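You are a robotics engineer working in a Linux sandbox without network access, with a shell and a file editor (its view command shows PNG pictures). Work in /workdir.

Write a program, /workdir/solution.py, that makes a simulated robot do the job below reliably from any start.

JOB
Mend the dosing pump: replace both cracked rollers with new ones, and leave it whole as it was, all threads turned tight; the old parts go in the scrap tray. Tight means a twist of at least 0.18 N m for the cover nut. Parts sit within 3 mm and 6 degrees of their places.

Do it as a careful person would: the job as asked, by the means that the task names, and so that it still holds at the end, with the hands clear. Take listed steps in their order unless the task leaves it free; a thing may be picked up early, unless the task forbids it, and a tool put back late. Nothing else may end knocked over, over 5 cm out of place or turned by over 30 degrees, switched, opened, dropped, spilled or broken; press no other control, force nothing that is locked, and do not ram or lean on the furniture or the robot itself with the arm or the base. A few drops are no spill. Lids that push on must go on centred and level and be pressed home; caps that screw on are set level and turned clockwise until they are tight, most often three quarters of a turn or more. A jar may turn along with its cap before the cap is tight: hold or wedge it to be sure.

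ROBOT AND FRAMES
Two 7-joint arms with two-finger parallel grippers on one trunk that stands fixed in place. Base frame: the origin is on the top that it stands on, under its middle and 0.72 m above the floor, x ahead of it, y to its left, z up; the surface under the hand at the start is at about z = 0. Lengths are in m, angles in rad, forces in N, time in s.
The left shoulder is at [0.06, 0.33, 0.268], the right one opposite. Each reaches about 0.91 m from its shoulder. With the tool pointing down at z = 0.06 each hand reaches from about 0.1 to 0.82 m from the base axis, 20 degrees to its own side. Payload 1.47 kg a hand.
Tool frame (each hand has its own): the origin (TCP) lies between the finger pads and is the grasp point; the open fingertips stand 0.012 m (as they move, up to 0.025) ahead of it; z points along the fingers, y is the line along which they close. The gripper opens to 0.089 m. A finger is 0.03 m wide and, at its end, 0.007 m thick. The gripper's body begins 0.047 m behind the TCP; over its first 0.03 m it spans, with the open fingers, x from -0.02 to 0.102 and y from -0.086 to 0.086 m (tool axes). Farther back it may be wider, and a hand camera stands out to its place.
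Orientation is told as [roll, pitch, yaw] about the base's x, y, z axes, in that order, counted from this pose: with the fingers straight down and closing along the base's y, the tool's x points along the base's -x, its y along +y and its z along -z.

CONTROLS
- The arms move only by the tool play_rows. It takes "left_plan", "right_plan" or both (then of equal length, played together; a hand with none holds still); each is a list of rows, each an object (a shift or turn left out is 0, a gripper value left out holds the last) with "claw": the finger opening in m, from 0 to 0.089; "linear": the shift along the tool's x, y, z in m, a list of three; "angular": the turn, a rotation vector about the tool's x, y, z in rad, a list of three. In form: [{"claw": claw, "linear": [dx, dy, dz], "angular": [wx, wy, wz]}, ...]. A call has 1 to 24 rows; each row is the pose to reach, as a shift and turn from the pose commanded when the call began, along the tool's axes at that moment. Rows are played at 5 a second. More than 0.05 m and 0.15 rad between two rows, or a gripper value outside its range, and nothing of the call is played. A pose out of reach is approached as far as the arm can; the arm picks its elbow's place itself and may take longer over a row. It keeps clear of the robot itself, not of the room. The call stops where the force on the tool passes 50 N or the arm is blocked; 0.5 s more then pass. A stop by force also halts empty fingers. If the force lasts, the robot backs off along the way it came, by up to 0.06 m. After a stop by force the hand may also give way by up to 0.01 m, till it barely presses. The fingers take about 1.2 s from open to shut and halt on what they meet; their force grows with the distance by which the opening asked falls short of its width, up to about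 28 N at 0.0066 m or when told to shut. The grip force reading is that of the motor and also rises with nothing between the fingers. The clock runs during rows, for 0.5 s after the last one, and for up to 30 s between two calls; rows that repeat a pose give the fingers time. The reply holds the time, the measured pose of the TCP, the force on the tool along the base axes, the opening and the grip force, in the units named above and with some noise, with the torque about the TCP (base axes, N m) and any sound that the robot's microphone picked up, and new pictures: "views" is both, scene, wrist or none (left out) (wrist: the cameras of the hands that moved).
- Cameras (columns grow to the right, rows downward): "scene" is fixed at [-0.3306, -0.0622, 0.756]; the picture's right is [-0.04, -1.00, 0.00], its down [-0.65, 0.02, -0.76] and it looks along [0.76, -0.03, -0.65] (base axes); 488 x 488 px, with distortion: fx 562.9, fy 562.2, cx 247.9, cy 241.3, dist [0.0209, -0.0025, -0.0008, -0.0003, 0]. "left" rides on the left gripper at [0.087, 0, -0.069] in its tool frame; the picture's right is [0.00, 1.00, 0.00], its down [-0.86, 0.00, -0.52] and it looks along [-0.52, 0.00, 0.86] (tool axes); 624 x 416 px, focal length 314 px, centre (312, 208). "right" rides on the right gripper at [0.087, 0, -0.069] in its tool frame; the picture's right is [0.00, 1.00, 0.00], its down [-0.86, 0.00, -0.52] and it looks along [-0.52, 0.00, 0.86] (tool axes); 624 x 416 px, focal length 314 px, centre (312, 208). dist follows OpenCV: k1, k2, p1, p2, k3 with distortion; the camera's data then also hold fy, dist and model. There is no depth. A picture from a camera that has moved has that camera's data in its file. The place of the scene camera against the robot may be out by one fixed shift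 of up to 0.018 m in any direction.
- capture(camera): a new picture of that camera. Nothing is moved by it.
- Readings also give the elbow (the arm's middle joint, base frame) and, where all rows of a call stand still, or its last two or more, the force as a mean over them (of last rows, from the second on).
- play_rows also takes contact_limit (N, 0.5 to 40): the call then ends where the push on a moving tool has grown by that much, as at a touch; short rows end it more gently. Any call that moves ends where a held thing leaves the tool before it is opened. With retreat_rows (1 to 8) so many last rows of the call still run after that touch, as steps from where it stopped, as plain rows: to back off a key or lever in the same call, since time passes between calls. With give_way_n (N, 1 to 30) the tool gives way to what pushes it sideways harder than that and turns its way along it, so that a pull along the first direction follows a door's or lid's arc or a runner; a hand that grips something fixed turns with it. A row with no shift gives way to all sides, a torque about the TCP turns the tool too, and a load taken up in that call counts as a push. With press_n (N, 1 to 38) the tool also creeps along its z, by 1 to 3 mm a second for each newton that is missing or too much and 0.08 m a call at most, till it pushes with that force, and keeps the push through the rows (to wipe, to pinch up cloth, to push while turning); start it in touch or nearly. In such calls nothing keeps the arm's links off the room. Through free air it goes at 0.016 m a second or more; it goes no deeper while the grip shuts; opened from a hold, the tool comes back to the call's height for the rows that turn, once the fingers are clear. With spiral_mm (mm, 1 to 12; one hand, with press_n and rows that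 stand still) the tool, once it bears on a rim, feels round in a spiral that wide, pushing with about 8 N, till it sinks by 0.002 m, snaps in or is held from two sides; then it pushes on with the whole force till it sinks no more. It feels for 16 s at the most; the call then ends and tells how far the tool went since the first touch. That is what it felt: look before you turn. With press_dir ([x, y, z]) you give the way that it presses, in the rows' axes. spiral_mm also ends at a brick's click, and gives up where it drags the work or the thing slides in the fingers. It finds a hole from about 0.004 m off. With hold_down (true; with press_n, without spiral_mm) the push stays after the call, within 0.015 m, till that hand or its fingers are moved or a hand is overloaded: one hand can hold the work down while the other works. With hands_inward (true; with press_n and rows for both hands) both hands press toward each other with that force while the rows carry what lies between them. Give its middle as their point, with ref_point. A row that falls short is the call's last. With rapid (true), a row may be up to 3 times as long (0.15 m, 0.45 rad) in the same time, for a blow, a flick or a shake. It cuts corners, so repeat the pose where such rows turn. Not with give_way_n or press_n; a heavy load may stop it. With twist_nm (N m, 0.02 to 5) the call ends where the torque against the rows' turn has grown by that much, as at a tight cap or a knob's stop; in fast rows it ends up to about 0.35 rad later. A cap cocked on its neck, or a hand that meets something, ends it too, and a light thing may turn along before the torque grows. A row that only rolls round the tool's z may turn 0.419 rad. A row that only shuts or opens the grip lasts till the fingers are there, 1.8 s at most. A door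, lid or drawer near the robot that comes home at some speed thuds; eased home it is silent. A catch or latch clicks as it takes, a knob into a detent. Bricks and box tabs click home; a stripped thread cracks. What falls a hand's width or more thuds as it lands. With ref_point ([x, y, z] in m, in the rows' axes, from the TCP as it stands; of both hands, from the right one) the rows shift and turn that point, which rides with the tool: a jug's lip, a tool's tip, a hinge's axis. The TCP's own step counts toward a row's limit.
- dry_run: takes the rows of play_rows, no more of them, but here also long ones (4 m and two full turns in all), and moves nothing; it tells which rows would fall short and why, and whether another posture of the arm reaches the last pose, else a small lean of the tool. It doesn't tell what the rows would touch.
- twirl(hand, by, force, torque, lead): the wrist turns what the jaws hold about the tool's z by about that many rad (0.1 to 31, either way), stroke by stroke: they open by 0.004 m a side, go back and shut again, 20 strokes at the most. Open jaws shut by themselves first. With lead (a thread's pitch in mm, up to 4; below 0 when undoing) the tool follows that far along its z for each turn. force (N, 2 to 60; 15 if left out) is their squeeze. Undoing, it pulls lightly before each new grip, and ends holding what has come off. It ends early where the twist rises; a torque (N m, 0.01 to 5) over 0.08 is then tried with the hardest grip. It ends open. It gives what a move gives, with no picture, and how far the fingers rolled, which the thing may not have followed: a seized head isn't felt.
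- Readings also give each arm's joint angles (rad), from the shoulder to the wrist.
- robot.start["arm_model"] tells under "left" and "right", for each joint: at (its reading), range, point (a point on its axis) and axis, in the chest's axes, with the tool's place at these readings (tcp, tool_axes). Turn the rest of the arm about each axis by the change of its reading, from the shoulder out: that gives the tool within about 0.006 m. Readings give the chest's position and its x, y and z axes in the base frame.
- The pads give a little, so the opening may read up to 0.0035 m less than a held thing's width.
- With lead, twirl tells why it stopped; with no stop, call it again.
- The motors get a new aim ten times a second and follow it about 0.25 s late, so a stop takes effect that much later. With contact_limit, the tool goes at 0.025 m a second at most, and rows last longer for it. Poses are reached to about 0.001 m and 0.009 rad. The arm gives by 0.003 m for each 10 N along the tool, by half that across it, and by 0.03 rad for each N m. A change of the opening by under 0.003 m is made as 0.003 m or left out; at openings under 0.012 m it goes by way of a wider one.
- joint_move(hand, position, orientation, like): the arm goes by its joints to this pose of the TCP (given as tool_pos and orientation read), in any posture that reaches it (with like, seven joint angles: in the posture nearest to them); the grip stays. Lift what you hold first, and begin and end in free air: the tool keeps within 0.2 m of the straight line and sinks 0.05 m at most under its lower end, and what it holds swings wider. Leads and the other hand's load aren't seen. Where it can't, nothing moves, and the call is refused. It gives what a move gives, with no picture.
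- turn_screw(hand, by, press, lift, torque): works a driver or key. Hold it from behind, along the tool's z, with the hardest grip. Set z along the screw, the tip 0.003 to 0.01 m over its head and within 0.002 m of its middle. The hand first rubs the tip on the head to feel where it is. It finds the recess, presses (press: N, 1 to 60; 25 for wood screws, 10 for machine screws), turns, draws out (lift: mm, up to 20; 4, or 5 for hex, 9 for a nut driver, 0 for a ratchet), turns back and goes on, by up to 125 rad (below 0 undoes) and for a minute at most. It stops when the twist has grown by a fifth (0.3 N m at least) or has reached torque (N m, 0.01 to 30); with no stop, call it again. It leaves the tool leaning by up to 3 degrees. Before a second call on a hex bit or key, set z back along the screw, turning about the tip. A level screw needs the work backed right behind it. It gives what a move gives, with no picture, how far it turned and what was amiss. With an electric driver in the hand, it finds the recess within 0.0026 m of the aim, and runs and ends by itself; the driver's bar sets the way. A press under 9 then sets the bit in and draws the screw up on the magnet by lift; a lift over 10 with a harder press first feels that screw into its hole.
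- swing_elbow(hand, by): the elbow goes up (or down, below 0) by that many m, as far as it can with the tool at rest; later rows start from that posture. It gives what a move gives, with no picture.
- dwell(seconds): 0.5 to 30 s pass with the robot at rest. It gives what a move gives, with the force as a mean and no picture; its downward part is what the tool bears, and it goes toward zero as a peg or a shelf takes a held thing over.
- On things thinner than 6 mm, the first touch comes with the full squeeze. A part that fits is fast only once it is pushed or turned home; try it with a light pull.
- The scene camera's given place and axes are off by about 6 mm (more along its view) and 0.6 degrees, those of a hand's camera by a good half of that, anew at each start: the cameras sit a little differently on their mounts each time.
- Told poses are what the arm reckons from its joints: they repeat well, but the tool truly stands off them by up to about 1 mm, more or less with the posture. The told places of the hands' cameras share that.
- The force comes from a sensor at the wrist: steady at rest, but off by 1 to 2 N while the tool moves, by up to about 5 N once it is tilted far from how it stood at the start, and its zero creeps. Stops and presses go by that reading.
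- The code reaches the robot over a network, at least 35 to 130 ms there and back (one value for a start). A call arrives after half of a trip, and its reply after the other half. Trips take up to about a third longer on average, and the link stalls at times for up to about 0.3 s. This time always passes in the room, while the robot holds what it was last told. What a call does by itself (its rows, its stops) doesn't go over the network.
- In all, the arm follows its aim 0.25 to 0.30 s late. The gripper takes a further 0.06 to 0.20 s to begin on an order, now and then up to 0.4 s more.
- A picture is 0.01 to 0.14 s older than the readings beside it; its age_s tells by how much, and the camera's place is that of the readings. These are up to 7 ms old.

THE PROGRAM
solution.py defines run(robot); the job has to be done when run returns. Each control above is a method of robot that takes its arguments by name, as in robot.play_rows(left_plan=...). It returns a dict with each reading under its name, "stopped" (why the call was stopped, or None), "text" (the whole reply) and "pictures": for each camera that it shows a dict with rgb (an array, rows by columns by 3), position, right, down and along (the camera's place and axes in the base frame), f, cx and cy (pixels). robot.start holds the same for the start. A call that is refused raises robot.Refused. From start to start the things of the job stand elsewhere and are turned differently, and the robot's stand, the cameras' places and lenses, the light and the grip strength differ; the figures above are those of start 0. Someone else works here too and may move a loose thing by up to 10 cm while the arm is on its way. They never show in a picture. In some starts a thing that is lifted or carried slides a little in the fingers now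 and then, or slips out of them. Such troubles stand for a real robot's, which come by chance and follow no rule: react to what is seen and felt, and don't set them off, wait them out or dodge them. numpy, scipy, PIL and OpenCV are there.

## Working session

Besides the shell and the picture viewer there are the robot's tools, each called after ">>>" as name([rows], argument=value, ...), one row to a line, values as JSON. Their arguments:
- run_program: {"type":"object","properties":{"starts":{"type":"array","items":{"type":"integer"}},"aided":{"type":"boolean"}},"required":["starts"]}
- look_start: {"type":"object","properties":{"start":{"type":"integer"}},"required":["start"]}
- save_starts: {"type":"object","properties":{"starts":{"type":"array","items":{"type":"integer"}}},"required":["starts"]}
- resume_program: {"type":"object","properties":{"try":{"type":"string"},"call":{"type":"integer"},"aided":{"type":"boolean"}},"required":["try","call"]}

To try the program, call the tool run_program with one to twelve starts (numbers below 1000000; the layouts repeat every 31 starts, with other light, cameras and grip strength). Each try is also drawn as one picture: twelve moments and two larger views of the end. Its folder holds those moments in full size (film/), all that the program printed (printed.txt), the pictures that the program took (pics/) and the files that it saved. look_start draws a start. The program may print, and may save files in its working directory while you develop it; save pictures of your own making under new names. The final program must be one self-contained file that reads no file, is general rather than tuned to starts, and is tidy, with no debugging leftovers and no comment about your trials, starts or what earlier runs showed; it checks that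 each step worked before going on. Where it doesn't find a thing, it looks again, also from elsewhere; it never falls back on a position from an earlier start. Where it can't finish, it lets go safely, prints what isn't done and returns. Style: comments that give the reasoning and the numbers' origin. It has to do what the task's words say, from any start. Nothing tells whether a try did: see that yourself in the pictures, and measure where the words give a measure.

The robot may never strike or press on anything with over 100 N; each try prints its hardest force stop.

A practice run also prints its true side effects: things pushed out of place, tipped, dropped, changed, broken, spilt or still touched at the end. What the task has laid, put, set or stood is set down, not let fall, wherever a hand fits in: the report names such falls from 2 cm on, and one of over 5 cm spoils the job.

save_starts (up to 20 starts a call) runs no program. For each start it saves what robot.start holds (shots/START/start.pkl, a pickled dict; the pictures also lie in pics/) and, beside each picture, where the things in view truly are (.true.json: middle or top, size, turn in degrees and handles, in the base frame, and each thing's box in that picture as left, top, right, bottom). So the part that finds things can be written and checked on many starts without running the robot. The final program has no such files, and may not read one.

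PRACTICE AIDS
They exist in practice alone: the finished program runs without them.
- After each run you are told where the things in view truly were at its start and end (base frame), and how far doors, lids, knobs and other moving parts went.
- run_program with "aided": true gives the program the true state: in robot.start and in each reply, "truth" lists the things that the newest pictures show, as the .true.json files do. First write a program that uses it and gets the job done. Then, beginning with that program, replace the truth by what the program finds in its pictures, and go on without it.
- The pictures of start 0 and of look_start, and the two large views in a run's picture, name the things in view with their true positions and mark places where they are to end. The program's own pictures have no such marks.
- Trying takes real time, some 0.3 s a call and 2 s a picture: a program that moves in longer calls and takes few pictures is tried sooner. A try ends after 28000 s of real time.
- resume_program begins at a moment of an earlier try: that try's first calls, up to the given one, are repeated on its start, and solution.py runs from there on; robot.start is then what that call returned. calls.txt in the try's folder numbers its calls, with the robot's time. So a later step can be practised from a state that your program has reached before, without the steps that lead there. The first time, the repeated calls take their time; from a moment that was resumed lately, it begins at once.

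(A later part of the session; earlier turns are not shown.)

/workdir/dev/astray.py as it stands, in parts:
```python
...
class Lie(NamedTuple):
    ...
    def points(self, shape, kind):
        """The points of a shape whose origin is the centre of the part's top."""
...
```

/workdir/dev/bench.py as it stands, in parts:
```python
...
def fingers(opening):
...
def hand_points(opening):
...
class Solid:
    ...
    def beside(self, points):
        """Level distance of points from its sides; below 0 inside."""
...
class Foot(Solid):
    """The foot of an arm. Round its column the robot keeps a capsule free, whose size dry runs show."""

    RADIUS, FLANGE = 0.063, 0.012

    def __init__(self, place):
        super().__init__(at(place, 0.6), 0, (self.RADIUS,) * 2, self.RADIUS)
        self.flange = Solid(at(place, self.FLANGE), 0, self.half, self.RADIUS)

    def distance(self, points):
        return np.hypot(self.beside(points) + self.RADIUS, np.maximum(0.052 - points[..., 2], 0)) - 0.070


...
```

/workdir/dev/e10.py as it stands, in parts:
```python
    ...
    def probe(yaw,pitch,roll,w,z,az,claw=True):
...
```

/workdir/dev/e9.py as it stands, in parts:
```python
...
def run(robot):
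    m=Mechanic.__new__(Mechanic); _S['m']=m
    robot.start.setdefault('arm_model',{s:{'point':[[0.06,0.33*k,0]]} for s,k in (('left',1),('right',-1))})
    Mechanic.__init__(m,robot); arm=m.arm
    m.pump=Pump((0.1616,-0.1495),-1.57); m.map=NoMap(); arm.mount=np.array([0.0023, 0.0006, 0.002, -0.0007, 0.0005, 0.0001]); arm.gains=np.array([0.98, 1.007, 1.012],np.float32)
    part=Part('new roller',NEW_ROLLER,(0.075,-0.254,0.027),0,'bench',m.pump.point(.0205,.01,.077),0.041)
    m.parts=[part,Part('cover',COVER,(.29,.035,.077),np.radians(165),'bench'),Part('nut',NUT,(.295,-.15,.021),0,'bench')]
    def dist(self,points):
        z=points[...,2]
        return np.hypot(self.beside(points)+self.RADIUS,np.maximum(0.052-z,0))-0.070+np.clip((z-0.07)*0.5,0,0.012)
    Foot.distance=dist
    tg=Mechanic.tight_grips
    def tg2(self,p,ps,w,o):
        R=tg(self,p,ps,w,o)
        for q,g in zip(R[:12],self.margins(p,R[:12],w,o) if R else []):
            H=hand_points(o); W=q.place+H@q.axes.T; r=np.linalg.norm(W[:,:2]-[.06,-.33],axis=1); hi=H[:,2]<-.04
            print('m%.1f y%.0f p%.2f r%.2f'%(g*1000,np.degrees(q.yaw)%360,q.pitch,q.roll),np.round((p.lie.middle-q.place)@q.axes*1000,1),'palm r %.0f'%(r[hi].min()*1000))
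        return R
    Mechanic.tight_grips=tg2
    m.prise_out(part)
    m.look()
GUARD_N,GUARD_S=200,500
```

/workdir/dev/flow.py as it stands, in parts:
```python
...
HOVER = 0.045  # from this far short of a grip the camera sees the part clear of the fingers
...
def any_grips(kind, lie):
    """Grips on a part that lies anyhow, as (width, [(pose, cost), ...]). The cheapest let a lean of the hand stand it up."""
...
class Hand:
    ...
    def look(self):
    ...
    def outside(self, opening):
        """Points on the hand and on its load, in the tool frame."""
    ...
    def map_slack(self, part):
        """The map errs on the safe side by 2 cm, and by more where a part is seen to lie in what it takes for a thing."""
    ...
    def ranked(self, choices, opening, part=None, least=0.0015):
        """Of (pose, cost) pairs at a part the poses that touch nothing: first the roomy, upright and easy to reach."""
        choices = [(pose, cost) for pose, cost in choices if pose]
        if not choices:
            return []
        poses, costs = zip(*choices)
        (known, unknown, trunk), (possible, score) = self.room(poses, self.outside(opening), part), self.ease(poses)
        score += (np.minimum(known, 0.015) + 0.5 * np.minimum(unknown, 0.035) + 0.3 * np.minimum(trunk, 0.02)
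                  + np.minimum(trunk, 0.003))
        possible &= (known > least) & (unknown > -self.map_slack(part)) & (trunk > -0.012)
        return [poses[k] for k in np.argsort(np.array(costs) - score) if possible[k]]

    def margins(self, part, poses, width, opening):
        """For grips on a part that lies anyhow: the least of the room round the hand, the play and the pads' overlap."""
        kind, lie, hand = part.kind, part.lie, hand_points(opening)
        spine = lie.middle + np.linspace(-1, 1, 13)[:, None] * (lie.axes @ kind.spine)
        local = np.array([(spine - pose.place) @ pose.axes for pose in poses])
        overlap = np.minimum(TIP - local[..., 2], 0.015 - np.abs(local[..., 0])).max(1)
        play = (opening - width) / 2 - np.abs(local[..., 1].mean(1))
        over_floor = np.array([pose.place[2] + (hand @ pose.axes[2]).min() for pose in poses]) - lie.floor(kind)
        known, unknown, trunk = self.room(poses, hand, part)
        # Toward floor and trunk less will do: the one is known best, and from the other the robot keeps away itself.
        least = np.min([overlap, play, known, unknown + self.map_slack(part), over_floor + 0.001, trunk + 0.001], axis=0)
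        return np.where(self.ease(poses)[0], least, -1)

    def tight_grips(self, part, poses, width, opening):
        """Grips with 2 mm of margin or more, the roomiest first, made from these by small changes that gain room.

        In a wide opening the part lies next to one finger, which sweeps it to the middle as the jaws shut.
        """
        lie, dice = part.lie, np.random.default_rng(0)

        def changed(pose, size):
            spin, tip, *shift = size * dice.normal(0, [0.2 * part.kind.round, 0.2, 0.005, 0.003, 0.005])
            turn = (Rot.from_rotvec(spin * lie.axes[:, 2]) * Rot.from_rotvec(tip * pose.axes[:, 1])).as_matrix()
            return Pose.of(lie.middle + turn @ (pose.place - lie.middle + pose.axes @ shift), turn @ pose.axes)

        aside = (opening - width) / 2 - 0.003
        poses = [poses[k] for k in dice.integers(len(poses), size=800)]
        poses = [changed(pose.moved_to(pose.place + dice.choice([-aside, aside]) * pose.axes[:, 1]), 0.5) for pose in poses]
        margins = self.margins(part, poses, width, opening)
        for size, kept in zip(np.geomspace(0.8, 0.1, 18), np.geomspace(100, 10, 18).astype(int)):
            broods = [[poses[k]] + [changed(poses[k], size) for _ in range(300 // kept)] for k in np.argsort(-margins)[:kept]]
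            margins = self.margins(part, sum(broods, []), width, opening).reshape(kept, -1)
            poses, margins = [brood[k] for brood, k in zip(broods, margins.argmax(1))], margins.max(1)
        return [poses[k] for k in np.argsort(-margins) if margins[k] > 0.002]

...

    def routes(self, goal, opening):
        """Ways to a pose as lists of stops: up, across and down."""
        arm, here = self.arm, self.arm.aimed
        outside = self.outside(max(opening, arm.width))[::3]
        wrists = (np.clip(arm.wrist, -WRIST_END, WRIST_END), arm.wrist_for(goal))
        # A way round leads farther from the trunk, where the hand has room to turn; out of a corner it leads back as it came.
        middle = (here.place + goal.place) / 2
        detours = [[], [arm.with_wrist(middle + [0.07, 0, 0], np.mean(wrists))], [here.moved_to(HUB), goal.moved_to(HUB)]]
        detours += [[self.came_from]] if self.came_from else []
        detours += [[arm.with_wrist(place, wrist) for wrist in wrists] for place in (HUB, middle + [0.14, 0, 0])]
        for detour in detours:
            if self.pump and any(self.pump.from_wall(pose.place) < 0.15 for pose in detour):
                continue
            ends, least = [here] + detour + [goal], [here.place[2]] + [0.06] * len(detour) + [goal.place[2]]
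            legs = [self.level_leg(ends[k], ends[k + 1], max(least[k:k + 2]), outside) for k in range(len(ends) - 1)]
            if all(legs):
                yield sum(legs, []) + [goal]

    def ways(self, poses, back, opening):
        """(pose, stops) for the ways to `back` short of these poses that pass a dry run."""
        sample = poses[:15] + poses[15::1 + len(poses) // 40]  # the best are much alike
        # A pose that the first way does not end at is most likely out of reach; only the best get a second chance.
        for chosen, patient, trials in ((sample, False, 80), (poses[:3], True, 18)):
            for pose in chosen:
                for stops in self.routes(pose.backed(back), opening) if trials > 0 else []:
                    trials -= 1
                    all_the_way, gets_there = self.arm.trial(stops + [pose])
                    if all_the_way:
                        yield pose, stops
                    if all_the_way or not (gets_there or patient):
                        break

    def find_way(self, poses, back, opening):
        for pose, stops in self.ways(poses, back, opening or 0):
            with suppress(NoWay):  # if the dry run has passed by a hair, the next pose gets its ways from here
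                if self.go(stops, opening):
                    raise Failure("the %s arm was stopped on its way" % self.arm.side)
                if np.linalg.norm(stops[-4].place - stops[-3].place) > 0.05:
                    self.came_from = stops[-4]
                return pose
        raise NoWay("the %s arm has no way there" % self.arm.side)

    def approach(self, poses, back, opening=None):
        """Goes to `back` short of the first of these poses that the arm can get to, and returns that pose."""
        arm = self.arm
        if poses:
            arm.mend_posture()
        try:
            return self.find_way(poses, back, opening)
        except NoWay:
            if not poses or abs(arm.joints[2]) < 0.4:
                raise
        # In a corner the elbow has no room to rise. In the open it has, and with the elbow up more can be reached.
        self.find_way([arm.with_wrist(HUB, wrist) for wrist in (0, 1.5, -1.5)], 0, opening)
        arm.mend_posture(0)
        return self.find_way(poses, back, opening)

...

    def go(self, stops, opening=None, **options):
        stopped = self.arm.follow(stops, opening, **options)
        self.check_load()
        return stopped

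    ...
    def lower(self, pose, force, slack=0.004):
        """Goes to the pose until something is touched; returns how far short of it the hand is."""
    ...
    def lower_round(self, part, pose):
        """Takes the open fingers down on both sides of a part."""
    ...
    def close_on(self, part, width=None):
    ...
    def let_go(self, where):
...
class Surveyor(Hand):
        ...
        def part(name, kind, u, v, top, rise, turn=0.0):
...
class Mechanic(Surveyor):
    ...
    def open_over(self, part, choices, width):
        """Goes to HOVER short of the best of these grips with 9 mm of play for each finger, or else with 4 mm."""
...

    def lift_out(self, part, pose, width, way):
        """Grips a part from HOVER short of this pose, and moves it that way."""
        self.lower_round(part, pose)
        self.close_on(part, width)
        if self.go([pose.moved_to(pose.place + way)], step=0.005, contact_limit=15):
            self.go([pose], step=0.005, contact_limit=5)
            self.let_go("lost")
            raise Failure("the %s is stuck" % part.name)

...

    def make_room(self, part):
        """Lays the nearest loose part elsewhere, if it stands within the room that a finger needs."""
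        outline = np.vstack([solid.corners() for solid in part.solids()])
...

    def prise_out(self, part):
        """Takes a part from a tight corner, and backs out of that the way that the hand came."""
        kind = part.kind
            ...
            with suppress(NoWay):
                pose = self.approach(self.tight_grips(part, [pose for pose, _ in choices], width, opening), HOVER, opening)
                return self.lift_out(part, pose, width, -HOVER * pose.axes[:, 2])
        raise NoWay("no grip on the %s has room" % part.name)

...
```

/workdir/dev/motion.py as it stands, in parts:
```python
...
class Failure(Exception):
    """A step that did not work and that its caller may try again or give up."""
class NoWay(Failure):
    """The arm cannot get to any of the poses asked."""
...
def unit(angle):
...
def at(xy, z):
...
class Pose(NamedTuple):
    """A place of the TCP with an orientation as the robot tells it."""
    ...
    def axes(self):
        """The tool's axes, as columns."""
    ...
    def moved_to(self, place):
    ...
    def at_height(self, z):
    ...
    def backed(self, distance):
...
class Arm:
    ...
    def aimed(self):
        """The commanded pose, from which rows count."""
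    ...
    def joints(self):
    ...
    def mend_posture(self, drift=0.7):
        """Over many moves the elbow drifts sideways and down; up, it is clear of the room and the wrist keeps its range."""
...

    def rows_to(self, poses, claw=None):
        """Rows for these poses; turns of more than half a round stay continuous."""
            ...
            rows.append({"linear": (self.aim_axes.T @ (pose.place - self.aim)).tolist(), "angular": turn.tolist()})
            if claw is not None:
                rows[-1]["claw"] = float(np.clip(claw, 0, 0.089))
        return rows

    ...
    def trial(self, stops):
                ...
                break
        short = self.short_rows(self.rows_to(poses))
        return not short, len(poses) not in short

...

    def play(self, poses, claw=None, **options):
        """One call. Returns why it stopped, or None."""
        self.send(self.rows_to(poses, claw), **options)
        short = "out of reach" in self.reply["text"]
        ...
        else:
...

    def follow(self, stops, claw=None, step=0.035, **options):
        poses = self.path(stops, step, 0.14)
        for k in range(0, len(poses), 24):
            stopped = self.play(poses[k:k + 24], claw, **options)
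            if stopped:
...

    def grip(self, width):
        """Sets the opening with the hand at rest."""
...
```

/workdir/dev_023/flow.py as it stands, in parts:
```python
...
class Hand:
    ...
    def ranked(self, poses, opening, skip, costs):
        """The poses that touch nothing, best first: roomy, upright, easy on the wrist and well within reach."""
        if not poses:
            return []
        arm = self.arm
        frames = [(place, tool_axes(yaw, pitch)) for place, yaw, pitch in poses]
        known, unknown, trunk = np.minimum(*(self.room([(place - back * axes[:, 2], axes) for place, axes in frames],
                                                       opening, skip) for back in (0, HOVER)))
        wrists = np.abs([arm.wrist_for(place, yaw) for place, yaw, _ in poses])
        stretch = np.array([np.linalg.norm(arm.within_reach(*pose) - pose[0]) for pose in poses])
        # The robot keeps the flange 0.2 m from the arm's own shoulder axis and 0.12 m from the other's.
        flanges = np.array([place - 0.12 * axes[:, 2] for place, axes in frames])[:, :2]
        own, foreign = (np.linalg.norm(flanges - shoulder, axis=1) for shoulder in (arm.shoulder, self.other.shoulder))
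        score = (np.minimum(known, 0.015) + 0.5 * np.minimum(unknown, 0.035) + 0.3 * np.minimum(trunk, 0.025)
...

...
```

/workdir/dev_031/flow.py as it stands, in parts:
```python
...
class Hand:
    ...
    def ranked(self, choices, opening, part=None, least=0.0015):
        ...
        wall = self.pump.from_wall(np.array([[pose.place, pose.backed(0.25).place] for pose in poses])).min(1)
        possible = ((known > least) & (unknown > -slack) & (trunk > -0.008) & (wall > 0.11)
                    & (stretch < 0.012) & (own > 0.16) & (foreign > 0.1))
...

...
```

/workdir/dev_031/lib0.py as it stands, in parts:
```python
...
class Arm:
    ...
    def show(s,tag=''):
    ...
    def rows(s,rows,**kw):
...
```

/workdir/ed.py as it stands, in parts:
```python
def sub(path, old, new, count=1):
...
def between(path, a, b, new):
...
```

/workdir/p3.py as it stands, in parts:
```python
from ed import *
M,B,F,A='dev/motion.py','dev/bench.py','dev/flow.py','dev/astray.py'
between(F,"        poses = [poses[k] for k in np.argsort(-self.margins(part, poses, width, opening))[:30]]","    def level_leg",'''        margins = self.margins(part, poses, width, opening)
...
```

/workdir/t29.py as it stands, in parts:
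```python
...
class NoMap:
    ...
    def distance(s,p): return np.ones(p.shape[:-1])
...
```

```bash
cd /workdir && cat > t31.py <<'E'
from t29 import *
D=pickle.load(open('runs/034_start238/probe.pkl','rb')); f=Foot((.06,-.33)); print(len(D))
R=[]
for place,yaw,pitch,roll,w,claw,why,ang in D[6:]:
    p=Pose(place,yaw,pitch,roll); H=hand_points(w); W=place+H@p.axes.T; d=f.distance(W); F=H[:,2]>-.04
    R.append((d[F].min(),'f %.1f at %s z%.0f | palm %.1f at %s | y%.0f p%.2f r%.2f w%.0f %s %.2f'%(d[F].min()*1000,np.round(H[F][d[F].argmin()]*1000).astype(int),W[F][d[F].argmin(),2]*1000,d[~F].min()*1000,np.round(H[~F][d[~F].argmin()]*1000).astype(int),np.degrees(yaw),pitch,roll,w*1000,why[-9:],ang)))
R.sort()
for r in R[::4]: print(r[1])
E
python3 t31.py
```

```text
148
f -22.3 at [-15  83 -34] z89 | palm -23.2 at [-13  94 -41] | y212 p-0.35 r0.00 w85 ot's body 0.00
f -15.6 at [-15  72 -34] z103 | palm -16.7 at [-13  83 -41] | y205 p-0.23 r0.00 w63 ot's body 0.00
f -13.1 at [-15  72 -34] z88 | palm -21.6 at [-13  83 -41] | y196 p-0.39 r0.00 w63 ot's body 0.00
f -12.8 at [-15  63 -34] z110 | palm -17.1 at [-13  74 -41] | y215 p-0.30 r0.00 w45 ot's body 0.00
f -11.6 at [-15  63 -34] z100 | palm -14.6 at [-13  74 -41] | y207 p-0.31 r0.00 w45 ot's body 0.00
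f -10.8 at [-15  40  25] z47 | palm 8.2 at [-59  19 -81] | y241 p-0.49 r0.00 w63 ot's body 0.00
f -7.8 at [-15  54 -34] z109 | palm -9.5 at [-13  65 -41] | y206 p-0.44 r0.00 w26 ot's body 0.00
f -7.4 at [-15  40  25] z60 | palm 7.2 at [-13  83 -41] | y203 p-0.45 r0.00 w63 ot's body 0.00
f -6.4 at [-15  63 -34] z93 | palm -4.5 at [-13  74 -41] | y220 p-0.27 r0.03 w45 ot's body 0.00
f -4.9 at [-17  68 -25] z77 | palm -7.1 at [ -59   19 -132] | y214 p-0.16 r-0.13 w85 ot's body 0.00
f -3.2 at [-15  51  22] z31 | palm 0.9 at [-59  19 -81] | y214 p-0.34 r-0.02 w85 ot's body 0.00
f -2.5 at [-15  40  25] z55 | palm -4.2 at [-59  19 -81] | y228 p-0.29 r0.00 w63 other arm 0.00
f -1.1 at [-15  30  25] z52 | palm -8.0 at [-59  19 -81] | y224 p-0.25 r0.00 w45 ot's body 0.00
f -0.4 at [-16  61 -27] z63 | palm -5.9 at [-59  19 -81] | y209 p-0.29 r-0.21 w63 ot's body 0.00
f 0.0 at [-15  63 -34] z80 | palm -1.2 at [-59  19 -81] | y216 p-0.23 r0.00 w45 ot's body 0.00
f 0.6 at [-15  22  22] z29 | palm 9.4 at [-59  19 -81] | y243 p-0.52 r0.00 w26 ot's body 0.00
f 1.5 at [-15  72 -34] z107 | palm -7.4 at [ -41   41 -220] | y221 p-0.07 r-0.14 w63 other arm 0.00
f 1.7 at [-15  -8  25] z35 | palm 14.0 at [-59  -6 -81] | y270 p-0.52 r0.00 w0 ot's body 0.00
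f 2.1 at [-15  21  25] z46 | palm 10.0 at [-13  65 -41] | y226 p-0.51 r0.09 w26 ot's body 0.00
f 2.7 at [-15  63 -34] z79 | palm -7.0 at [-13  74 -41] | y197 p-0.47 r-0.11 w45 ot's body 0.00
f 3.5 at [-15  42  25] z64 | palm 8.0 at [-59  19 -81] | y234 p-0.41 r0.00 w85 ot's body 0.00
f 4.3 at [-15  30  25] z41 | palm 14.8 at [-59  19 -81] | y242 p-0.49 r0.00 w45 ot's body 0.00
f 5.3 at [-15  54 -34] z84 | palm 2.0 at [-13  65 -41] | y205 p-0.45 r0.00 w26 ot's body 0.00
f 6.3 at [-15  21  25] z33 | palm 19.1 at [-59  19 -81] | y234 p-0.53 r0.00 w26 ot's body 0.00
f 7.5 at [-15  42  25] z42 | palm 16.4 at [-59  -6 -81] | y266 p-0.52 r-0.16 w85 ot's body 0.00
f 8.1 at [-15  49  25] z51 | palm -10.0 at [-59  19 -81] | y237 p-0.21 r-0.10 w85 ot's body 0.00
f 8.7 at [-15 -42  25] z55 | palm 14.1 at [-59  -6 -81] | y269 p-0.52 r0.00 w85 ot's body 0.00
f 11.2 at [-15  41 -34] z116 | palm 2.2 at [-13  52 -41] | y208 p-0.25 r0.00 w0 ot's body 0.00
f 12.6 at [-15  41 -34] z120 | palm -7.8 at [-59  19 -81] | y244 p-0.22 r0.00 w0 other arm 0.00
f 13.9 at [-16  42 -27] z101 | palm -8.5 at [-59  19 -81] | y236 p-0.25 r-0.24 w26 other arm 0.00
f 15.0 at [-15  50  25] z39 | palm -11.6 at [-59  19 -81] | y234 p-0.15 r-0.16 w85 ot's body 0.00
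f 15.8 at [-15  42  22] z31 | palm -9.8 at [-59  19 -81] | y245 p-0.21 r-0.11 w85 ot's body 0.00
f 20.0 at [-15  23  15] z43 | palm -10.3 at [-59  19 -81] | y248 p-0.13 r0.00 w26 ot's body 0.00
f 21.6 at [-16  29 -27] z105 | palm -7.5 at [-59  19 -81] | y252 p-0.14 r0.00 w0 ot's body 0.00
f 25.0 at [-15 -16  25] z50 | palm -7.3 at [-59 -19 -81] | y269 p-0.11 r0.00 w26 ot's body 0.00
f 27.6 at [-15 -32  25] z58 | palm -7.7 at [-59  -6 -81] | y259 p-0.11 r0.00 w63 other arm 0.00
```

```bash
cd /workdir && sed -i 's/p=Pose(place,yaw,pitch,roll); H/w=0.04; p=Pose(place,yaw,pitch,roll); H/' t31.py && python3 t31.py
```

```text
148
f -11.6 at [-15  61 -34] z109 | palm -12.1 at [-13  72 -41] | y206 p-0.44 r0.00 w40 ot's body 0.00
f -11.0 at [-15  61 -34] z93 | palm -13.9 at [-13  72 -41] | y213 p-0.42 r0.00 w40 ot's body 0.00
f -9.4 at [-15  61 -34] z103 | palm -12.6 at [-13  72 -41] | y205 p-0.23 r0.00 w40 ot's body 0.00
f -6.3 at [-15  61 -34] z85 | palm -13.4 at [-13  72 -41] | y208 p-0.14 r0.11 w40 ot's body 0.00
f -5.7 at [-15  61 -34] z93 | palm -4.3 at [-13  72 -41] | y220 p-0.27 r0.03 w40 ot's body 0.00
f -4.9 at [-15  28  25] z67 | palm 8.7 at [-13  72 -41] | y220 p-0.52 r0.00 w40 ot's body 0.00
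f -3.7 at [-15  61 -34] z93 | palm -2.3 at [-13  72 -41] | y213 p-0.43 r0.00 w40 ot's body 0.00
f -3.2 at [-15  28  25] z66 | palm 12.7 at [-13  72 -41] | y212 p-0.51 r0.21 w40 ot's body 0.00
f -2.4 at [-15  61 -34] z70 | palm -5.7 at [-13  72 -41] | y224 p-0.08 r0.00 w40 ot's body 0.00
f -2.2 at [-15  28  25] z55 | palm 2.3 at [-59  19 -81] | y223 p-0.38 r0.00 w40 ot's body 0.00
f -1.8 at [-15  28  25] z52 | palm 3.0 at [-59  19 -81] | y225 p-0.39 r0.00 w40 ot's body 0.00
f -1.3 at [-15  28  25] z49 | palm 6.0 at [-59  19 -81] | y250 p-0.44 r0.00 w40 ot's body 0.00
f -0.4 at [-15  35   1] z51 | palm 2.2 at [-59  19 -81] | y218 p-0.35 r0.02 w40 ot's body 0.00
f 0.0 at [-15  28  25] z52 | palm -8.0 at [-59  19 -81] | y224 p-0.25 r0.00 w40 ot's body 0.00
f 0.6 at [-15  61 -34] z80 | palm -1.2 at [-59  19 -81] | y216 p-0.23 r0.00 w40 ot's body 0.00
f 1.0 at [-15  61 -34] z52 | palm -10.9 at [ -59   19 -160] | y223 p-0.19 r-0.28 w40 ot's body 0.00
f 1.4 at [-15  61 -34] z119 | palm -5.2 at [-59  19 -81] | y238 p-0.09 r0.00 w40 other arm 0.00
f 1.7 at [-15  61 -34] z76 | palm -6.8 at [-13  72 -41] | y205 p-0.18 r0.00 w40 ot's body 0.00
f 2.0 at [-15  20  25] z52 | palm -5.5 at [-59   6 -81] | y269 p-0.35 r0.00 w40 ot's body 0.00
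f 2.4 at [-15  61 -34] z85 | palm 0.4 at [-59  19 -81] | y204 p-0.35 r-0.22 w40 ot's body 0.00
f 2.6 at [-16  49 -27] z69 | palm -7.1 at [-59  19 -81] | y225 p-0.16 r0.00 w40 ot's body 0.00
f 2.7 at [-15 -20  25] z35 | palm 14.0 at [-59  -6 -81] | y270 p-0.52 r0.00 w40 ot's body 0.00
f 3.0 at [-16  49 -27] z81 | palm -7.4 at [-59  19 -81] | y228 p-0.17 r0.00 w40 ot's body 0.00
f 3.5 at [-15  28  25] z27 | palm 17.5 at [-59  19 -81] | y216 p-0.53 r0.00 w40 ot's body 0.00
f 4.2 at [-15  28  25] z62 | palm -7.8 at [-59  19 -81] | y244 p-0.22 r0.00 w40 other arm 0.00
f 4.4 at [-16  49 -27] z99 | palm -6.0 at [-59  19 -81] | y236 p-0.21 r0.00 w40 ot's body 0.00
f 4.9 at [-15  20  25] z47 | palm -9.9 at [-59   6 -81] | y258 p-0.28 r-0.02 w40 ot's body 0.00
f 5.1 at [-15  61 -34] z80 | palm -4.7 at [-13  72 -41] | y197 p-0.47 r-0.11 w40 ot's body 0.00
f 7.0 at [-15  20  25] z56 | palm -8.2 at [-59  -6 -81] | y259 p-0.27 r-0.05 w40 ot's body 0.00
f 9.4 at [-15  20   8] z30 | palm -8.6 at [-59   6 -81] | y262 p-0.33 r0.00 w40 ot's body 0.00
f 12.0 at [-17  44 -20] z94 | palm -8.5 at [-59  19 -81] | y236 p-0.25 r-0.24 w40 other arm 0.00
f 15.6 at [-15  28  25] z55 | palm -8.5 at [-59  19 -81] | y238 p-0.15 r0.00 w40 ot's body 0.00
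f 17.1 at [-16  40 -13] z43 | palm -9.6 at [-59  19 -81] | y255 p-0.20 r-0.20 w40 ot's body 0.00
f 21.0 at [-17  44 -20] z100 | palm -7.6 at [-59  19 -81] | y234 p-0.11 r-0.07 w40 ot's body 0.00
f 25.1 at [-15 -20  25] z50 | palm -7.3 at [-59 -19 -81] | y269 p-0.11 r0.00 w40 ot's body 0.00
f 27.3 at [-16  20 -13] z49 | palm -10.5 at [-59   6 -81] | y253 p-0.08 r-0.09 w40 ot's body 0.00
```

```bash
cd /workdir && cat > t32.py <<'E'
from t29 import *
D=pickle.load(open('runs/034_start238/probe.pkl','rb'))[6:]; S=np.array([.06,-.33])
H=hand_points(0.04); nf=sum(f.size//3 for f in fingers(0.04)); idx=np.arange(len(H))
knuckle=(idx<nf)&(H[:,2]<-0.02); palm=idx>=nf; tipz=(idx<nf)&~knuckle
W=np.array([place+H@Pose(place,yaw,pitch,roll).axes.T for place,yaw,pitch,roll,*_ in D]); r=np.linalg.norm(W[...,:2]-S,axis=2)*1000; z=W[...,2]*1000
Z=[5,20,30,40,55,70,90,130,250]
def res(x): 
    d=r-np.interp(z,Z,x[:9])+knuckle*x[9]+palm*x[10]
    return d.min(1)
x=least_squares(lambda x:np.concatenate([res(x),0.1*np.diff(x[:9]),0.05*x[9:]]),[60,66,69,70,69,66,63,62,62,5,0],loss='soft_l1').x
print(np.round(x,1),np.round(np.percentile(res(x),[0,5,25,50,75,95,100]),1))
d=r-np.interp(z,Z,x[:9])+knuckle*x[9]+palm*x[10]; k=d.argmin(1)
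T=sorted((z[i,k[i]].round(),r[i,k[i]].round(1),tuple((H[k[i]]*1000).round().astype(int).tolist())) for i in range(len(D)) if tipz[k[i]])
print(' '.join('z%.0f r%.1f %s|'%t for t in T))
E
python3 t32.py
```

```text
[63.3 63.3 70.  67.9 70.5 71.3 58.  54.  58.5 -0.5 -6.2] [-6.1 -4.1 -1.7 -0.1  1.6  5.2  7.2]
z27 r65.6 (-15, 20, 22)| z28 r69.0 (-15, 29, 22)| z28 r69.3 (-15, 20, 25)| z28 r70.7 (-15, 30, 15)| z29 r63.4 (-15, 29, 22)| z29 r67.3 (-15, 30, 15)| z29 r69.2 (-15, 22, 25)| z29 r71.7 (-15, 28, 25)| z30 r70.2 (-15, 29, 22)| z31 r67.6 (-15, 29, 22)| z33 r71.2 (-15, 22, 25)| z33 r72.5 (-15, 28, 25)| z35 r70.7 (-15, -20, 25)| z37 r66.6 (-15, -20, 25)| z38 r66.8 (-15, 28, 25)| z41 r66.8 (-15, 28, 25)| z41 r73.5 (-15, 28, 25)| z41 r75.2 (-15, 26, 25)| z45 r66.6 (-15, 28, 25)| z45 r71.3 (-15, 20, 25)| z46 r67.1 (-15, 25, 25)| z46 r69.5 (-15, 28, 25)| z47 r63.9 (-15, 28, 25)| z47 r66.5 (-15, 28, 25)| z47 r72.8 (-15, 28, 25)| z49 r68.7 (-15, 28, 25)| z50 r66.7 (-15, 28, 25)| z50 r71.3 (-15, 20, 25)| z52 r68.2 (-15, 28, 25)| z52 r72.0 (-15, 20, 25)| z53 r74.2 (-15, 28, 25)| z55 r67.8 (-15, 28, 25)| z55 r70.3 (-15, 29, 22)| z55 r71.1 (-15, -20, 25)| z55 r71.4 (-15, 28, 25)| z57 r70.5 (-15, 28, 25)| z58 r70.4 (-15, 28, 25)| z58 r72.4 (-15, 20, 25)| z59 r69.3 (-15, 28, 25)| z60 r70.7 (-15, 28, 25)| z63 r70.0 (-15, 28, 25)| z63 r72.2 (-15, -20, 25)| z64 r74.0 (-15, 28, 25)| z65 r66.5 (-15, 30, 15)| z65 r72.7 (-15, 29, 22)| z66 r66.8 (-15, 28, 25)| z66 r72.7 (-16, 38, -8)| z66 r78.3 (-16, 40, -13)| z67 r65.1 (-15, 28, 25)| z67 r66.5 (-16, 38, -8)| z67 r68.0 (-15, 35, 1)| z67 r68.1 (-17, 44, -20)| z67 r71.9 (-17, 44, -20)| z68 r67.8 (-15, 30, 15)| z68 r72.7 (-16, 40, -13)| z68 r73.8 (-16, 37, -6)| z68 r75.1 (-17, 44, -20)| z69 r74.2 (-16, 40, -13)| z70 r66.3 (-16, 37, -6)| z70 r67.9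 (-16, 38, -8)| z70 r69.0 (-17, 44, -20)| z70 r69.6 (-16, 38, -8)| z70 r77.6 (-16, 40, -13)| z71 r70.7 (-17, 44, -20)| z71 r70.7 (-15, 35, 1)| z71 r73.1 (-17, 44, -20)| z71 r76.2 (-17, 44, -20)|
```

```bash
cd /workdir && cat > p4.py <<'E'
from ed import *
M,B,F,A='dev/motion.py','dev/bench.py','dev/flow.py','dev/astray.py'
sub(B,'''    """The foot of an arm. Round its column the robot keeps a capsule free, whose size dry runs show."""
''','''    """The foot of an arm. The robot keeps the hand 70 mm from its axis round a height of 52 mm, and 62 mm farther up."""
''')
sub(B,'''        return np.hypot(self.beside(points) + self.RADIUS, np.maximum(0.052 - points[..., 2], 0)) - 0.070
''','''        z = points[..., 2]
        return np.hypot(self.beside(points) + self.RADIUS, np.maximum(0.052 - z, 0)) - np.interp(z, (0.07, 0.09), (0.070, 0.062))
''')
sub(F,"(trunk > -0.012)","(trunk > -0.008)")
sub(F,'''        # Toward floor and trunk less will do: the one is known best, and from the other the robot keeps away itself.
        least = np.min([overlap, play, known, unknown + self.map_slack(part), over_floor + 0.001, trunk + 0.001], axis=0)
''','''        least = np.min([overlap, play, known, unknown + self.map_slack(part), over_floor + 0.001, trunk], axis=0)
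''')
sub(F,"Grips with 2 mm of margin","Grips with 1.5 mm of margin")
sub(F,"if margins[k] > 0.002]","if margins[k] > 0.0015]")
sub(F,"np.geomspace(100, 10, 18)","np.geomspace(100, 15, 18)")
sub(F,"    def ways(self, poses, back, opening):","    def ways(self, poses, back):")
sub(F,"self.routes(pose.backed(back), opening) if","self.routes(pose.backed(back)) if")
sub(F,'''    def routes(self, goal, opening):''','''    def routes(self, goal):''')
sub(F,"outside = self.outside(max(opening, arm.width))[::3]","outside = self.outside(arm.width)[::3]")
sub(F,'''    def find_way(self, poses, back, opening):
        for pose, stops in self.ways(poses, back, opening or 0):''','''    def find_way(self, poses, back):
        for pose, stops in self.ways(poses, back):''')
sub(F,"if self.go(stops, opening):","if self.go(stops):")
sub(F,'''        if poses:
            arm.mend_posture()
        try:
            return self.find_way(poses, back, opening)
        except NoWay:
            if not poses or abs(arm.joints[2]) < 0.4:
                raise
''','''        if not poses:
            raise NoWay("there is no room for the %s hand" % arm.side)
        if opening and abs(opening - arm.width) > 0.002:  # a dry run reckons with the opening as it is
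            arm.grip(opening)
        arm.mend_posture()
        try:
            return self.find_way(poses, back)
        except NoWay:
            if abs(arm.joints[2]) < 0.4:
                raise
''')
sub(F,"for wrist in (0, 1.5, -1.5)], 0, opening)","for wrist in (0, 1.5, -1.5)], 0)")
sub(F,"        return self.find_way(poses, back, opening)\n","        return self.find_way(poses, back)\n")
sub(F,'''    def go(self, stops, opening=None, **options):
        stopped = self.arm.follow(stops, opening, **options)''','''    def go(self, stops, **options):
        stopped = self.arm.follow(stops, **options)''')
sub(F,'''                pose = self.approach(self.tight_grips(part, [pose for pose, _ in choices], width, opening), HOVER, opening)
''','''                poses = self.tight_grips(part, [pose for pose, _ in choices], width, opening)
                self.approach([pose.backed(0.15) for pose in poses], 0)  # up there the fingers have room to open
                pose = self.approach(poses, HOVER, opening)
''')
sub(M,"    def rows_to(self, poses, claw=None):","    def rows_to(self, poses):")
sub(M,'''            if claw is not None:
                rows[-1]["claw"] = float(np.clip(claw, 0, 0.089))
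''','')
sub(M,"    def play(self, poses, claw=None, **options):","    def play(self, poses, **options):")
sub(M,"self.rows_to(poses, claw)","self.rows_to(poses)")
sub(M,"    def follow(self, stops, claw=None, step=0.035","    def follow(self, stops, step=0.035")
sub(M,"self.play(poses[k:k + 24], claw, **options)","self.play(poses[k:k + 24], **options)")
sub('dev/e9.py',"    Foot.distance=dist\n","")
sub('dev/e9.py',"    m.look()\n","    m.look(); m.pump_x=0\n    arm.follow([arm.aimed.at_height(0.15)]); m.look()\n")
E
python3 p4.py; grep -n "self.go(\[.*\], [0-9o]" dev/flow.py; ./build.sh dev/e9.py
```

```text
439:        self.go([Pose(at(self.arm.aim, max(self.arm.aim[2], 0.38)), self.arm.aimed.yaw)])
2173 solution.py
```

>>> resume_program(try="028_start238", call=207, aided=true)

```text
start 238: the program ran to its end; ended at 438 s after 17 calls; force stops 0; side effects: none; picture: runs/035_start238/film.png
truly, at the start (base frame, m): pump tube middle [0.16, -0.15, 0.063], turned -90.0 degrees; roller middle [0.076, -0.254, 0.015], turned -103.0 degrees; roller middle [0.19, 0.07, 0.015], turned -36.0 degrees; rotor bar middle [0.172, -0.15, 0.082], turned -90.0 degrees; pump cover middle [0.162, -0.15, 0.088], turned -90.0 degrees; rotor cap middle [0.172, -0.15, 0.094], turned -90.0 degrees; cover nut middle [0.162, -0.088, 0.118], turned -90.0 degrees; cover nut middle [0.162, -0.212, 0.118], turned -90.0 degrees; scrap top [0.142, 0.184, 0.007], turned 72.0 degrees; leaflet middle [0.495, -0.02, 0.133], turned -100.0 degrees; scrap screen middle [0.248, -0.442, 0.017], turned 1.0 degrees; scrap screen middle [0.25, -0.603, 0.017], turned -1.0 degrees; scrap tray middle [0.142, 0.184, 0.018], turned 72.0 degrees
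truly, at the end (base frame, m): pump tube middle [0.16, -0.15, 0.063], turned -90.0 degrees; roller middle [0.079, -0.247, 0.015], turned -108.0 degrees; roller middle [0.172, -0.13, 0.065], turned -55.0 degrees; rotor bar middle [0.285, -0.011, 0.008], turned -75.0 degrees; pump cover middle [0.325, 0.435, 0.037], turned 0.0 degrees; rotor cap middle [0.22, -0.021, 0.01], turned -80.0 degrees; cover nut middle [0.158, 0.009, 0.012], turned -25.0 degrees; cover nut middle [0.285, -0.255, 0.012], turned -29.0 degrees; scrap screen middle [0.248, -0.442, 0.017], turned 1.0 degrees; wash arm middle [0.093, -0.56, 0.016], turned -90.0 degrees; rinse arm middle [0.157, -0.565, 0.014], turned -90.0 degrees; scrap tray middle [0.142, 0.184, 0.018], turned 72.0 degrees; scrap screen middle [0.25, -0.603, 0.017], turned -1.0 degrees; leaflet middle [0.495, -0.02, 0.133], turned -100.0 degrees
    ~~~~~~~~~~~^^^^^^
  File "solution.py", line 2114, in g
    try: r=f(self,*a,**kw)
           ~^^^^^^^^^^^^^^
  File "solution.py", line 1713, in prise_out
    return self.lift_out(part, pose, width, -HOVER * pose.axes[:, 2])
           ~~~~~~~~~~~~~^^^^^^^^^^^^^^^^^^^^^^^^^^^^^^^^^^^^^^^^^^^^^
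  File "solution.py", line 1680, in lift_out
    raise Failure("the %s is stuck" % part.name)
<run_path>.Failure: the new roller is stuck
calls 17 dry 3 robot 438 s wall 61 s
```

```bash
cd /workdir && cut -c1-220 runs/035_start238/log.txt | head -70
```

```text
[0 0s] prise_out new roller
[3 384s]   approach -> ([230.0, -254.0, 300.0], 0, 0.45, 0.0, 'room', [40.0, 40.0, 40.0], 'q', [1.3, 0.7, -0.4, 0.8, 0.6, 1.8, -2.1])
[4 384s]   pic {"p": [0.2297, -0.254, 0.2999], "o": [0.0, 0.456, 0.0], "w": 0.0399}
[4 384s]   recognise -> (True, [75.1, -253.9, 27.0], 'err [-0.9, 0.1, 0.0] tilt 0 dyaw -77')
[4 384s]   tight_grips -> ((0.018), (0.026), 2, [1.7, 1.5])
m1.7 y237 p-0.35 r0.00 [-8.8  1.6 29.8] palm r 64
m1.5 y236 p-0.37 r-0.00 [-5.6  2.3 33.6] palm r 65
[7 423s]   approach -> ([113.0, -194.0, 181.0], -123, (-0.35), (0.0), 'room', [35.0, 40.0, 40.0], 'q', [2.4, 0.2, -1.0, 2.2, 0.6, 0.7, 2.0])
[9 425s]    swing_elbow [2.374, 0.166, -1.0, 2.15, 0.588, 0.723, 1.97]
[9 425s]    swing_elbow {'hand': 'left', 'by': 0.15} None ['left hand out of reach, approached as far as the arm can: row 1'] p [113.3, -194.2, 180.3] F [0.8, 0.6, 0.0] w 0.026
[11 428s]   approach -> ([84.0, -238.0, 40.0], -123, (-0.35), (0.0), 'room', [-0.0, 40.0, 2.0], 'q', [2.2, 0.5, -0.8, 2.1, 1.0, 0.6, 1.7])
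[12 430s]   lower -> (-0.9, 'F', [0.7, 0.4, -0.2])
[13 432s]   close_on -> ([-12.1, 0.0, 19.0], 'err [-0.9, 0.1, 0.0] tilt 0 dyaw -77', 0.0177)
[14 434s]    play_rows {'contact_limit': 15} stopped in row 7 (left hand): the force on the tool changed by as much as w [] p [87.8, -232.8, 62.9] F [1.1, -3.3, 1.8] w 0.0177
[15 435s]    play_rows {'contact_limit': 5} stopped in row 3 (left hand): the force on the tool changed by as much as w [] p [88.4, -233.4, 61.6] F [0.7, -4.5, -0.3] w 0.0177
[17 438s]  FAIL prise_out the new roller is stuck
CRASH Traceback (most recent call last):
  File "solution.py", line 2167, in run
    try: _run(_Guard(robot,GUARD_N,GUARD_S))
         ~~~~^^^^^^^^^^^^^^^^^^^^^^^^^^^^^^^
  File "solution.py", line 2043, in run
    m.prise_out(part)
    ~~~~~~~~~~~^^^^^^
  File "solution.py", line 2114, in g
    try: r=f(self,*a,**kw)
           ~^^^^^^^^^^^^^^
  File "solution.py", line 1713, in prise_out
    return self.lift_out(part, pose, width, -HOVER * pose.axes[:, 2])
           ~~~~~~~~~~~~~^^^^^^^^^^^^^^^^^^^^^^^^^^^^^^^^^^^^^^^^^^^^^
  File "solution.py", line 1680, in lift_out
    raise Failure("the %s is stuck" % part.name)
<run_path>.Failure: the new roller is stuck
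```

```bash
cd /workdir && cat > p5.py <<'E'
from ed import *
M,B,F,A='dev/motion.py','dev/bench.py','dev/flow.py','dev/astray.py'
between(F,"    def lift_out(self","    def make_room",'''    def lift_out(self, part, pose, width):
        """Grips a part from HOVER short of this pose, and lifts it clear of any pin or stud that it may have caught on.

        It goes straight up or, in a corner, at the slant that leaves the most room.
        """
        self.lower_round(part, pose)
        self.close_on(part, width)
        slants = [np.zeros(2)] + [slope * unit(np.radians(angle)) for slope in (0.25, 0.5, 0.8) for angle in range(0, 360, 20)]
        ways = [[pose.moved_to(pose.place + rise * at(slant, 1)) for rise in np.linspace(0.008, max(part.rise, HOVER), 5)]
                for slant in slants]
        room = [np.minimum(np.min(self.room(way, self.outside(width))[::2], axis=0), 0.008) for way in ways]
        way = ways[np.argmax(np.min(room, axis=1) + np.mean(room, axis=1) - 0.004 * np.linalg.norm(slants, axis=1))]
        if self.go(way[-1:], step=0.005, contact_limit=15):
            self.lower(pose, 5)
            self.let_go("lost")
            raise Failure("the %s is stuck" % part.name)

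    def gather(self, part):
        """Takes a part that lies anyhow."""
        for width, choices in any_grips(part.kind, part.lie):
            with suppress(NoWay):
                return self.lift_out(part, self.open_over(part, choices, width), width)
        raise NoWay("no grip on the %s has room" % part.name)

''')
sub(F,'''                pose = self.approach(poses, HOVER, opening)
                return self.lift_out(part, pose, width, -HOVER * pose.axes[:, 2])
''','''                return self.lift_out(part, self.approach(poses, HOVER, opening), width)
''')
sub(F,'"""Takes a part from a tight corner, and backs out of that the way that the hand came."""','"""Takes a part from a tight corner."""')
E
python3 p5.py;  ./build.sh dev/e9.py
```

```text
2180 solution.py
```

>>> resume_program(try="028_start238", call=207, aided=true)

```text
start 238: the program ran to its end; ended at 437 s after 17 calls; force stops 0; side effects: dp roller is still touched; picture: runs/036_start238/film.png
truly, at the start (base frame, m): pump tube middle [0.16, -0.15, 0.063], turned -90.0 degrees; roller middle [0.076, -0.254, 0.015], turned -103.0 degrees; roller middle [0.19, 0.07, 0.015], turned -36.0 degrees; rotor bar middle [0.172, -0.15, 0.082], turned -90.0 degrees; pump cover middle [0.162, -0.15, 0.088], turned -90.0 degrees; rotor cap middle [0.172, -0.15, 0.094], turned -90.0 degrees; cover nut middle [0.162, -0.088, 0.118], turned -90.0 degrees; cover nut middle [0.162, -0.212, 0.118], turned -90.0 degrees; scrap top [0.142, 0.184, 0.007], turned 72.0 degrees; leaflet middle [0.495, -0.02, 0.133], turned -100.0 degrees; scrap screen middle [0.248, -0.442, 0.017], turned 1.0 degrees; scrap screen middle [0.25, -0.603, 0.017], turned -1.0 degrees; scrap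 tray middle [0.142, 0.184, 0.018], turned 72.0 degrees
truly, at the end (base frame, m): pump tube middle [0.16, -0.15, 0.063], turned -90.0 degrees; roller middle [0.079, -0.243, 0.126], turned -105.0 degrees; roller middle [0.172, -0.13, 0.065], turned -55.0 degrees; rotor bar middle [0.285, -0.011, 0.008], turned -75.0 degrees; pump cover middle [0.325, 0.435, 0.037], turned 0.0 degrees; cover nut middle [0.158, 0.009, 0.012], turned -25.0 degrees; cover nut middle [0.285, -0.255, 0.012], turned -29.0 degrees; scrap screen middle [0.248, -0.442, 0.017], turned 1.0 degrees; wash arm middle [0.093, -0.56, 0.016], turned -90.0 degrees; rinse arm middle [0.157, -0.565, 0.014], turned -90.0 degrees; scrap screen middle [0.25, -0.603, 0.017], turned -1.0 degrees; scrap tray middle [0.142, 0.184, 0.018], turned 72.0 degrees
m1.7 y237 p-0.35 r0.00 [-8.8  1.6 29.8] palm r 64
m1.5 y236 p-0.37 r-0.00 [-5.6  2.3 33.6] palm r 65
calls 17 dry 3 robot 437 s wall 63 s
```

```bash
cd /workdir && cut -c1-220 runs/036_start238/log.txt | head -70
```

```text
[0 0s] prise_out new roller
[3 384s]   approach -> ([230.0, -254.0, 300.0], 0, 0.45, 0.0, 'room', [40.0, 40.0, 40.0], 'q', [1.3, 0.7, -0.4, 0.8, 0.6, 1.8, -2.1])
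[4 384s]   pic {"p": [0.2297, -0.254, 0.2999], "o": [0.0, 0.456, 0.0], "w": 0.0399}
[4 384s]   recognise -> (True, [75.1, -253.9, 27.0], 'err [-0.9, 0.1, 0.0] tilt 0 dyaw -77')
[4 384s]   tight_grips -> ((0.018), (0.026), 2, [1.7, 1.5])
m1.7 y237 p-0.35 r0.00 [-8.8  1.6 29.8] palm r 64
m1.5 y236 p-0.37 r-0.00 [-5.6  2.3 33.6] palm r 65
[7 423s]   approach -> ([113.0, -194.0, 181.0], -123, (-0.35), (0.0), 'room', [35.0, 40.0, 40.0], 'q', [2.4, 0.2, -1.0, 2.2, 0.6, 0.7, 2.0])
[9 425s]    swing_elbow [2.365, 0.166, -0.991, 2.152, 0.595, 0.721, 1.963]
[9 425s]    swing_elbow {'hand': 'left', 'by': 0.15} None ['left hand out of reach, approached as far as the arm can: row 1'] p [113.0, -194.4, 179.7] F [0.8, 0.6, 0.0] w 0.026
[11 428s]   approach -> ([84.0, -238.0, 40.0], -123, (-0.35), (0.0), 'room', [-0.0, 40.0, 2.0], 'q', [2.2, 0.5, -0.7, 2.1, 1.0, 0.6, 1.7])
[12 430s]   lower -> (0.3, 'F', [0.9, 0.4, -0.3])
[13 432s]   close_on -> ([-11.9, 0.0, 18.8], 'err [-0.9, 0.1, 0.0] tilt 0 dyaw -77', 0.0177)
[15 436s]   pic {"p": [0.09, -0.2276, 0.0853], "o": [0.0, -0.353, -2.151], "w": 0.0177}
[17 437s]   pic {"p": [0.0896, -0.2279, 0.1503], "o": [0.0, -0.353, -2.152], "w": 0.0177}
```

```bash
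cd /workdir && ls && wc -l dev/*.py && cat build.sh
```

```text
build.sh
dev
dev_016
dev_017
dev_023
dev_027
dev_028
dev_031
dset.py
ed.py
geo.py
lay.py
mont.py
o1.txt
o2.txt
p1.py
p2.py
p3.py
p4.py
p5.py
pics
pm.py
pv.py
runs
shots
show.py
solution.py
start0
t1.py
t2.py
t20.py
t21.py
t22.py
t23.py
t24.out
t24.py
t25.py
t26.py
t27.py
t28.py
t29.py
t3.py
t30.py
t31.py
t32.py
t4.py
t5.py
t6.py
t_cal.py
t_col.py
t_find.py
t_hand.py
t_lib.py
t_pump.py
tab.py
v
   120 dev/astray.py
   207 dev/bench.py
    38 dev/data.py
   127 dev/debug.py
     2 dev/drop.py
    16 dev/e1.py
    23 dev/e10.py
    27 dev/e2.py
    46 dev/e3.py
    31 dev/e4.py
    19 dev/e5.py
    21 dev/e6.py
    13 dev/e7.py
    23 dev/e8.py
    27 dev/e9.py
  1098 dev/flow.py
    25 dev/guard.py
    15 dev/head.py
    58 dev/lib0.py
     1 dev/lim.py
   254 dev/motion.py
   122 dev/parts.py
   210 dev/vision.py
  2523 total
#!/bin/bash
# build.sh [clean] [extra.py]
cd /workdir
if [ "$1" = clean ]; then cat dev/{head,motion,vision,parts,astray,bench,flow}.py > solution.py
else cat dev/{head,motion,vision,parts,astray,bench,flow}.py $1 dev/debug.py > solution.py; fi
python3 -c "exec(open('solution.py').read())" && wc -l solution.py
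```

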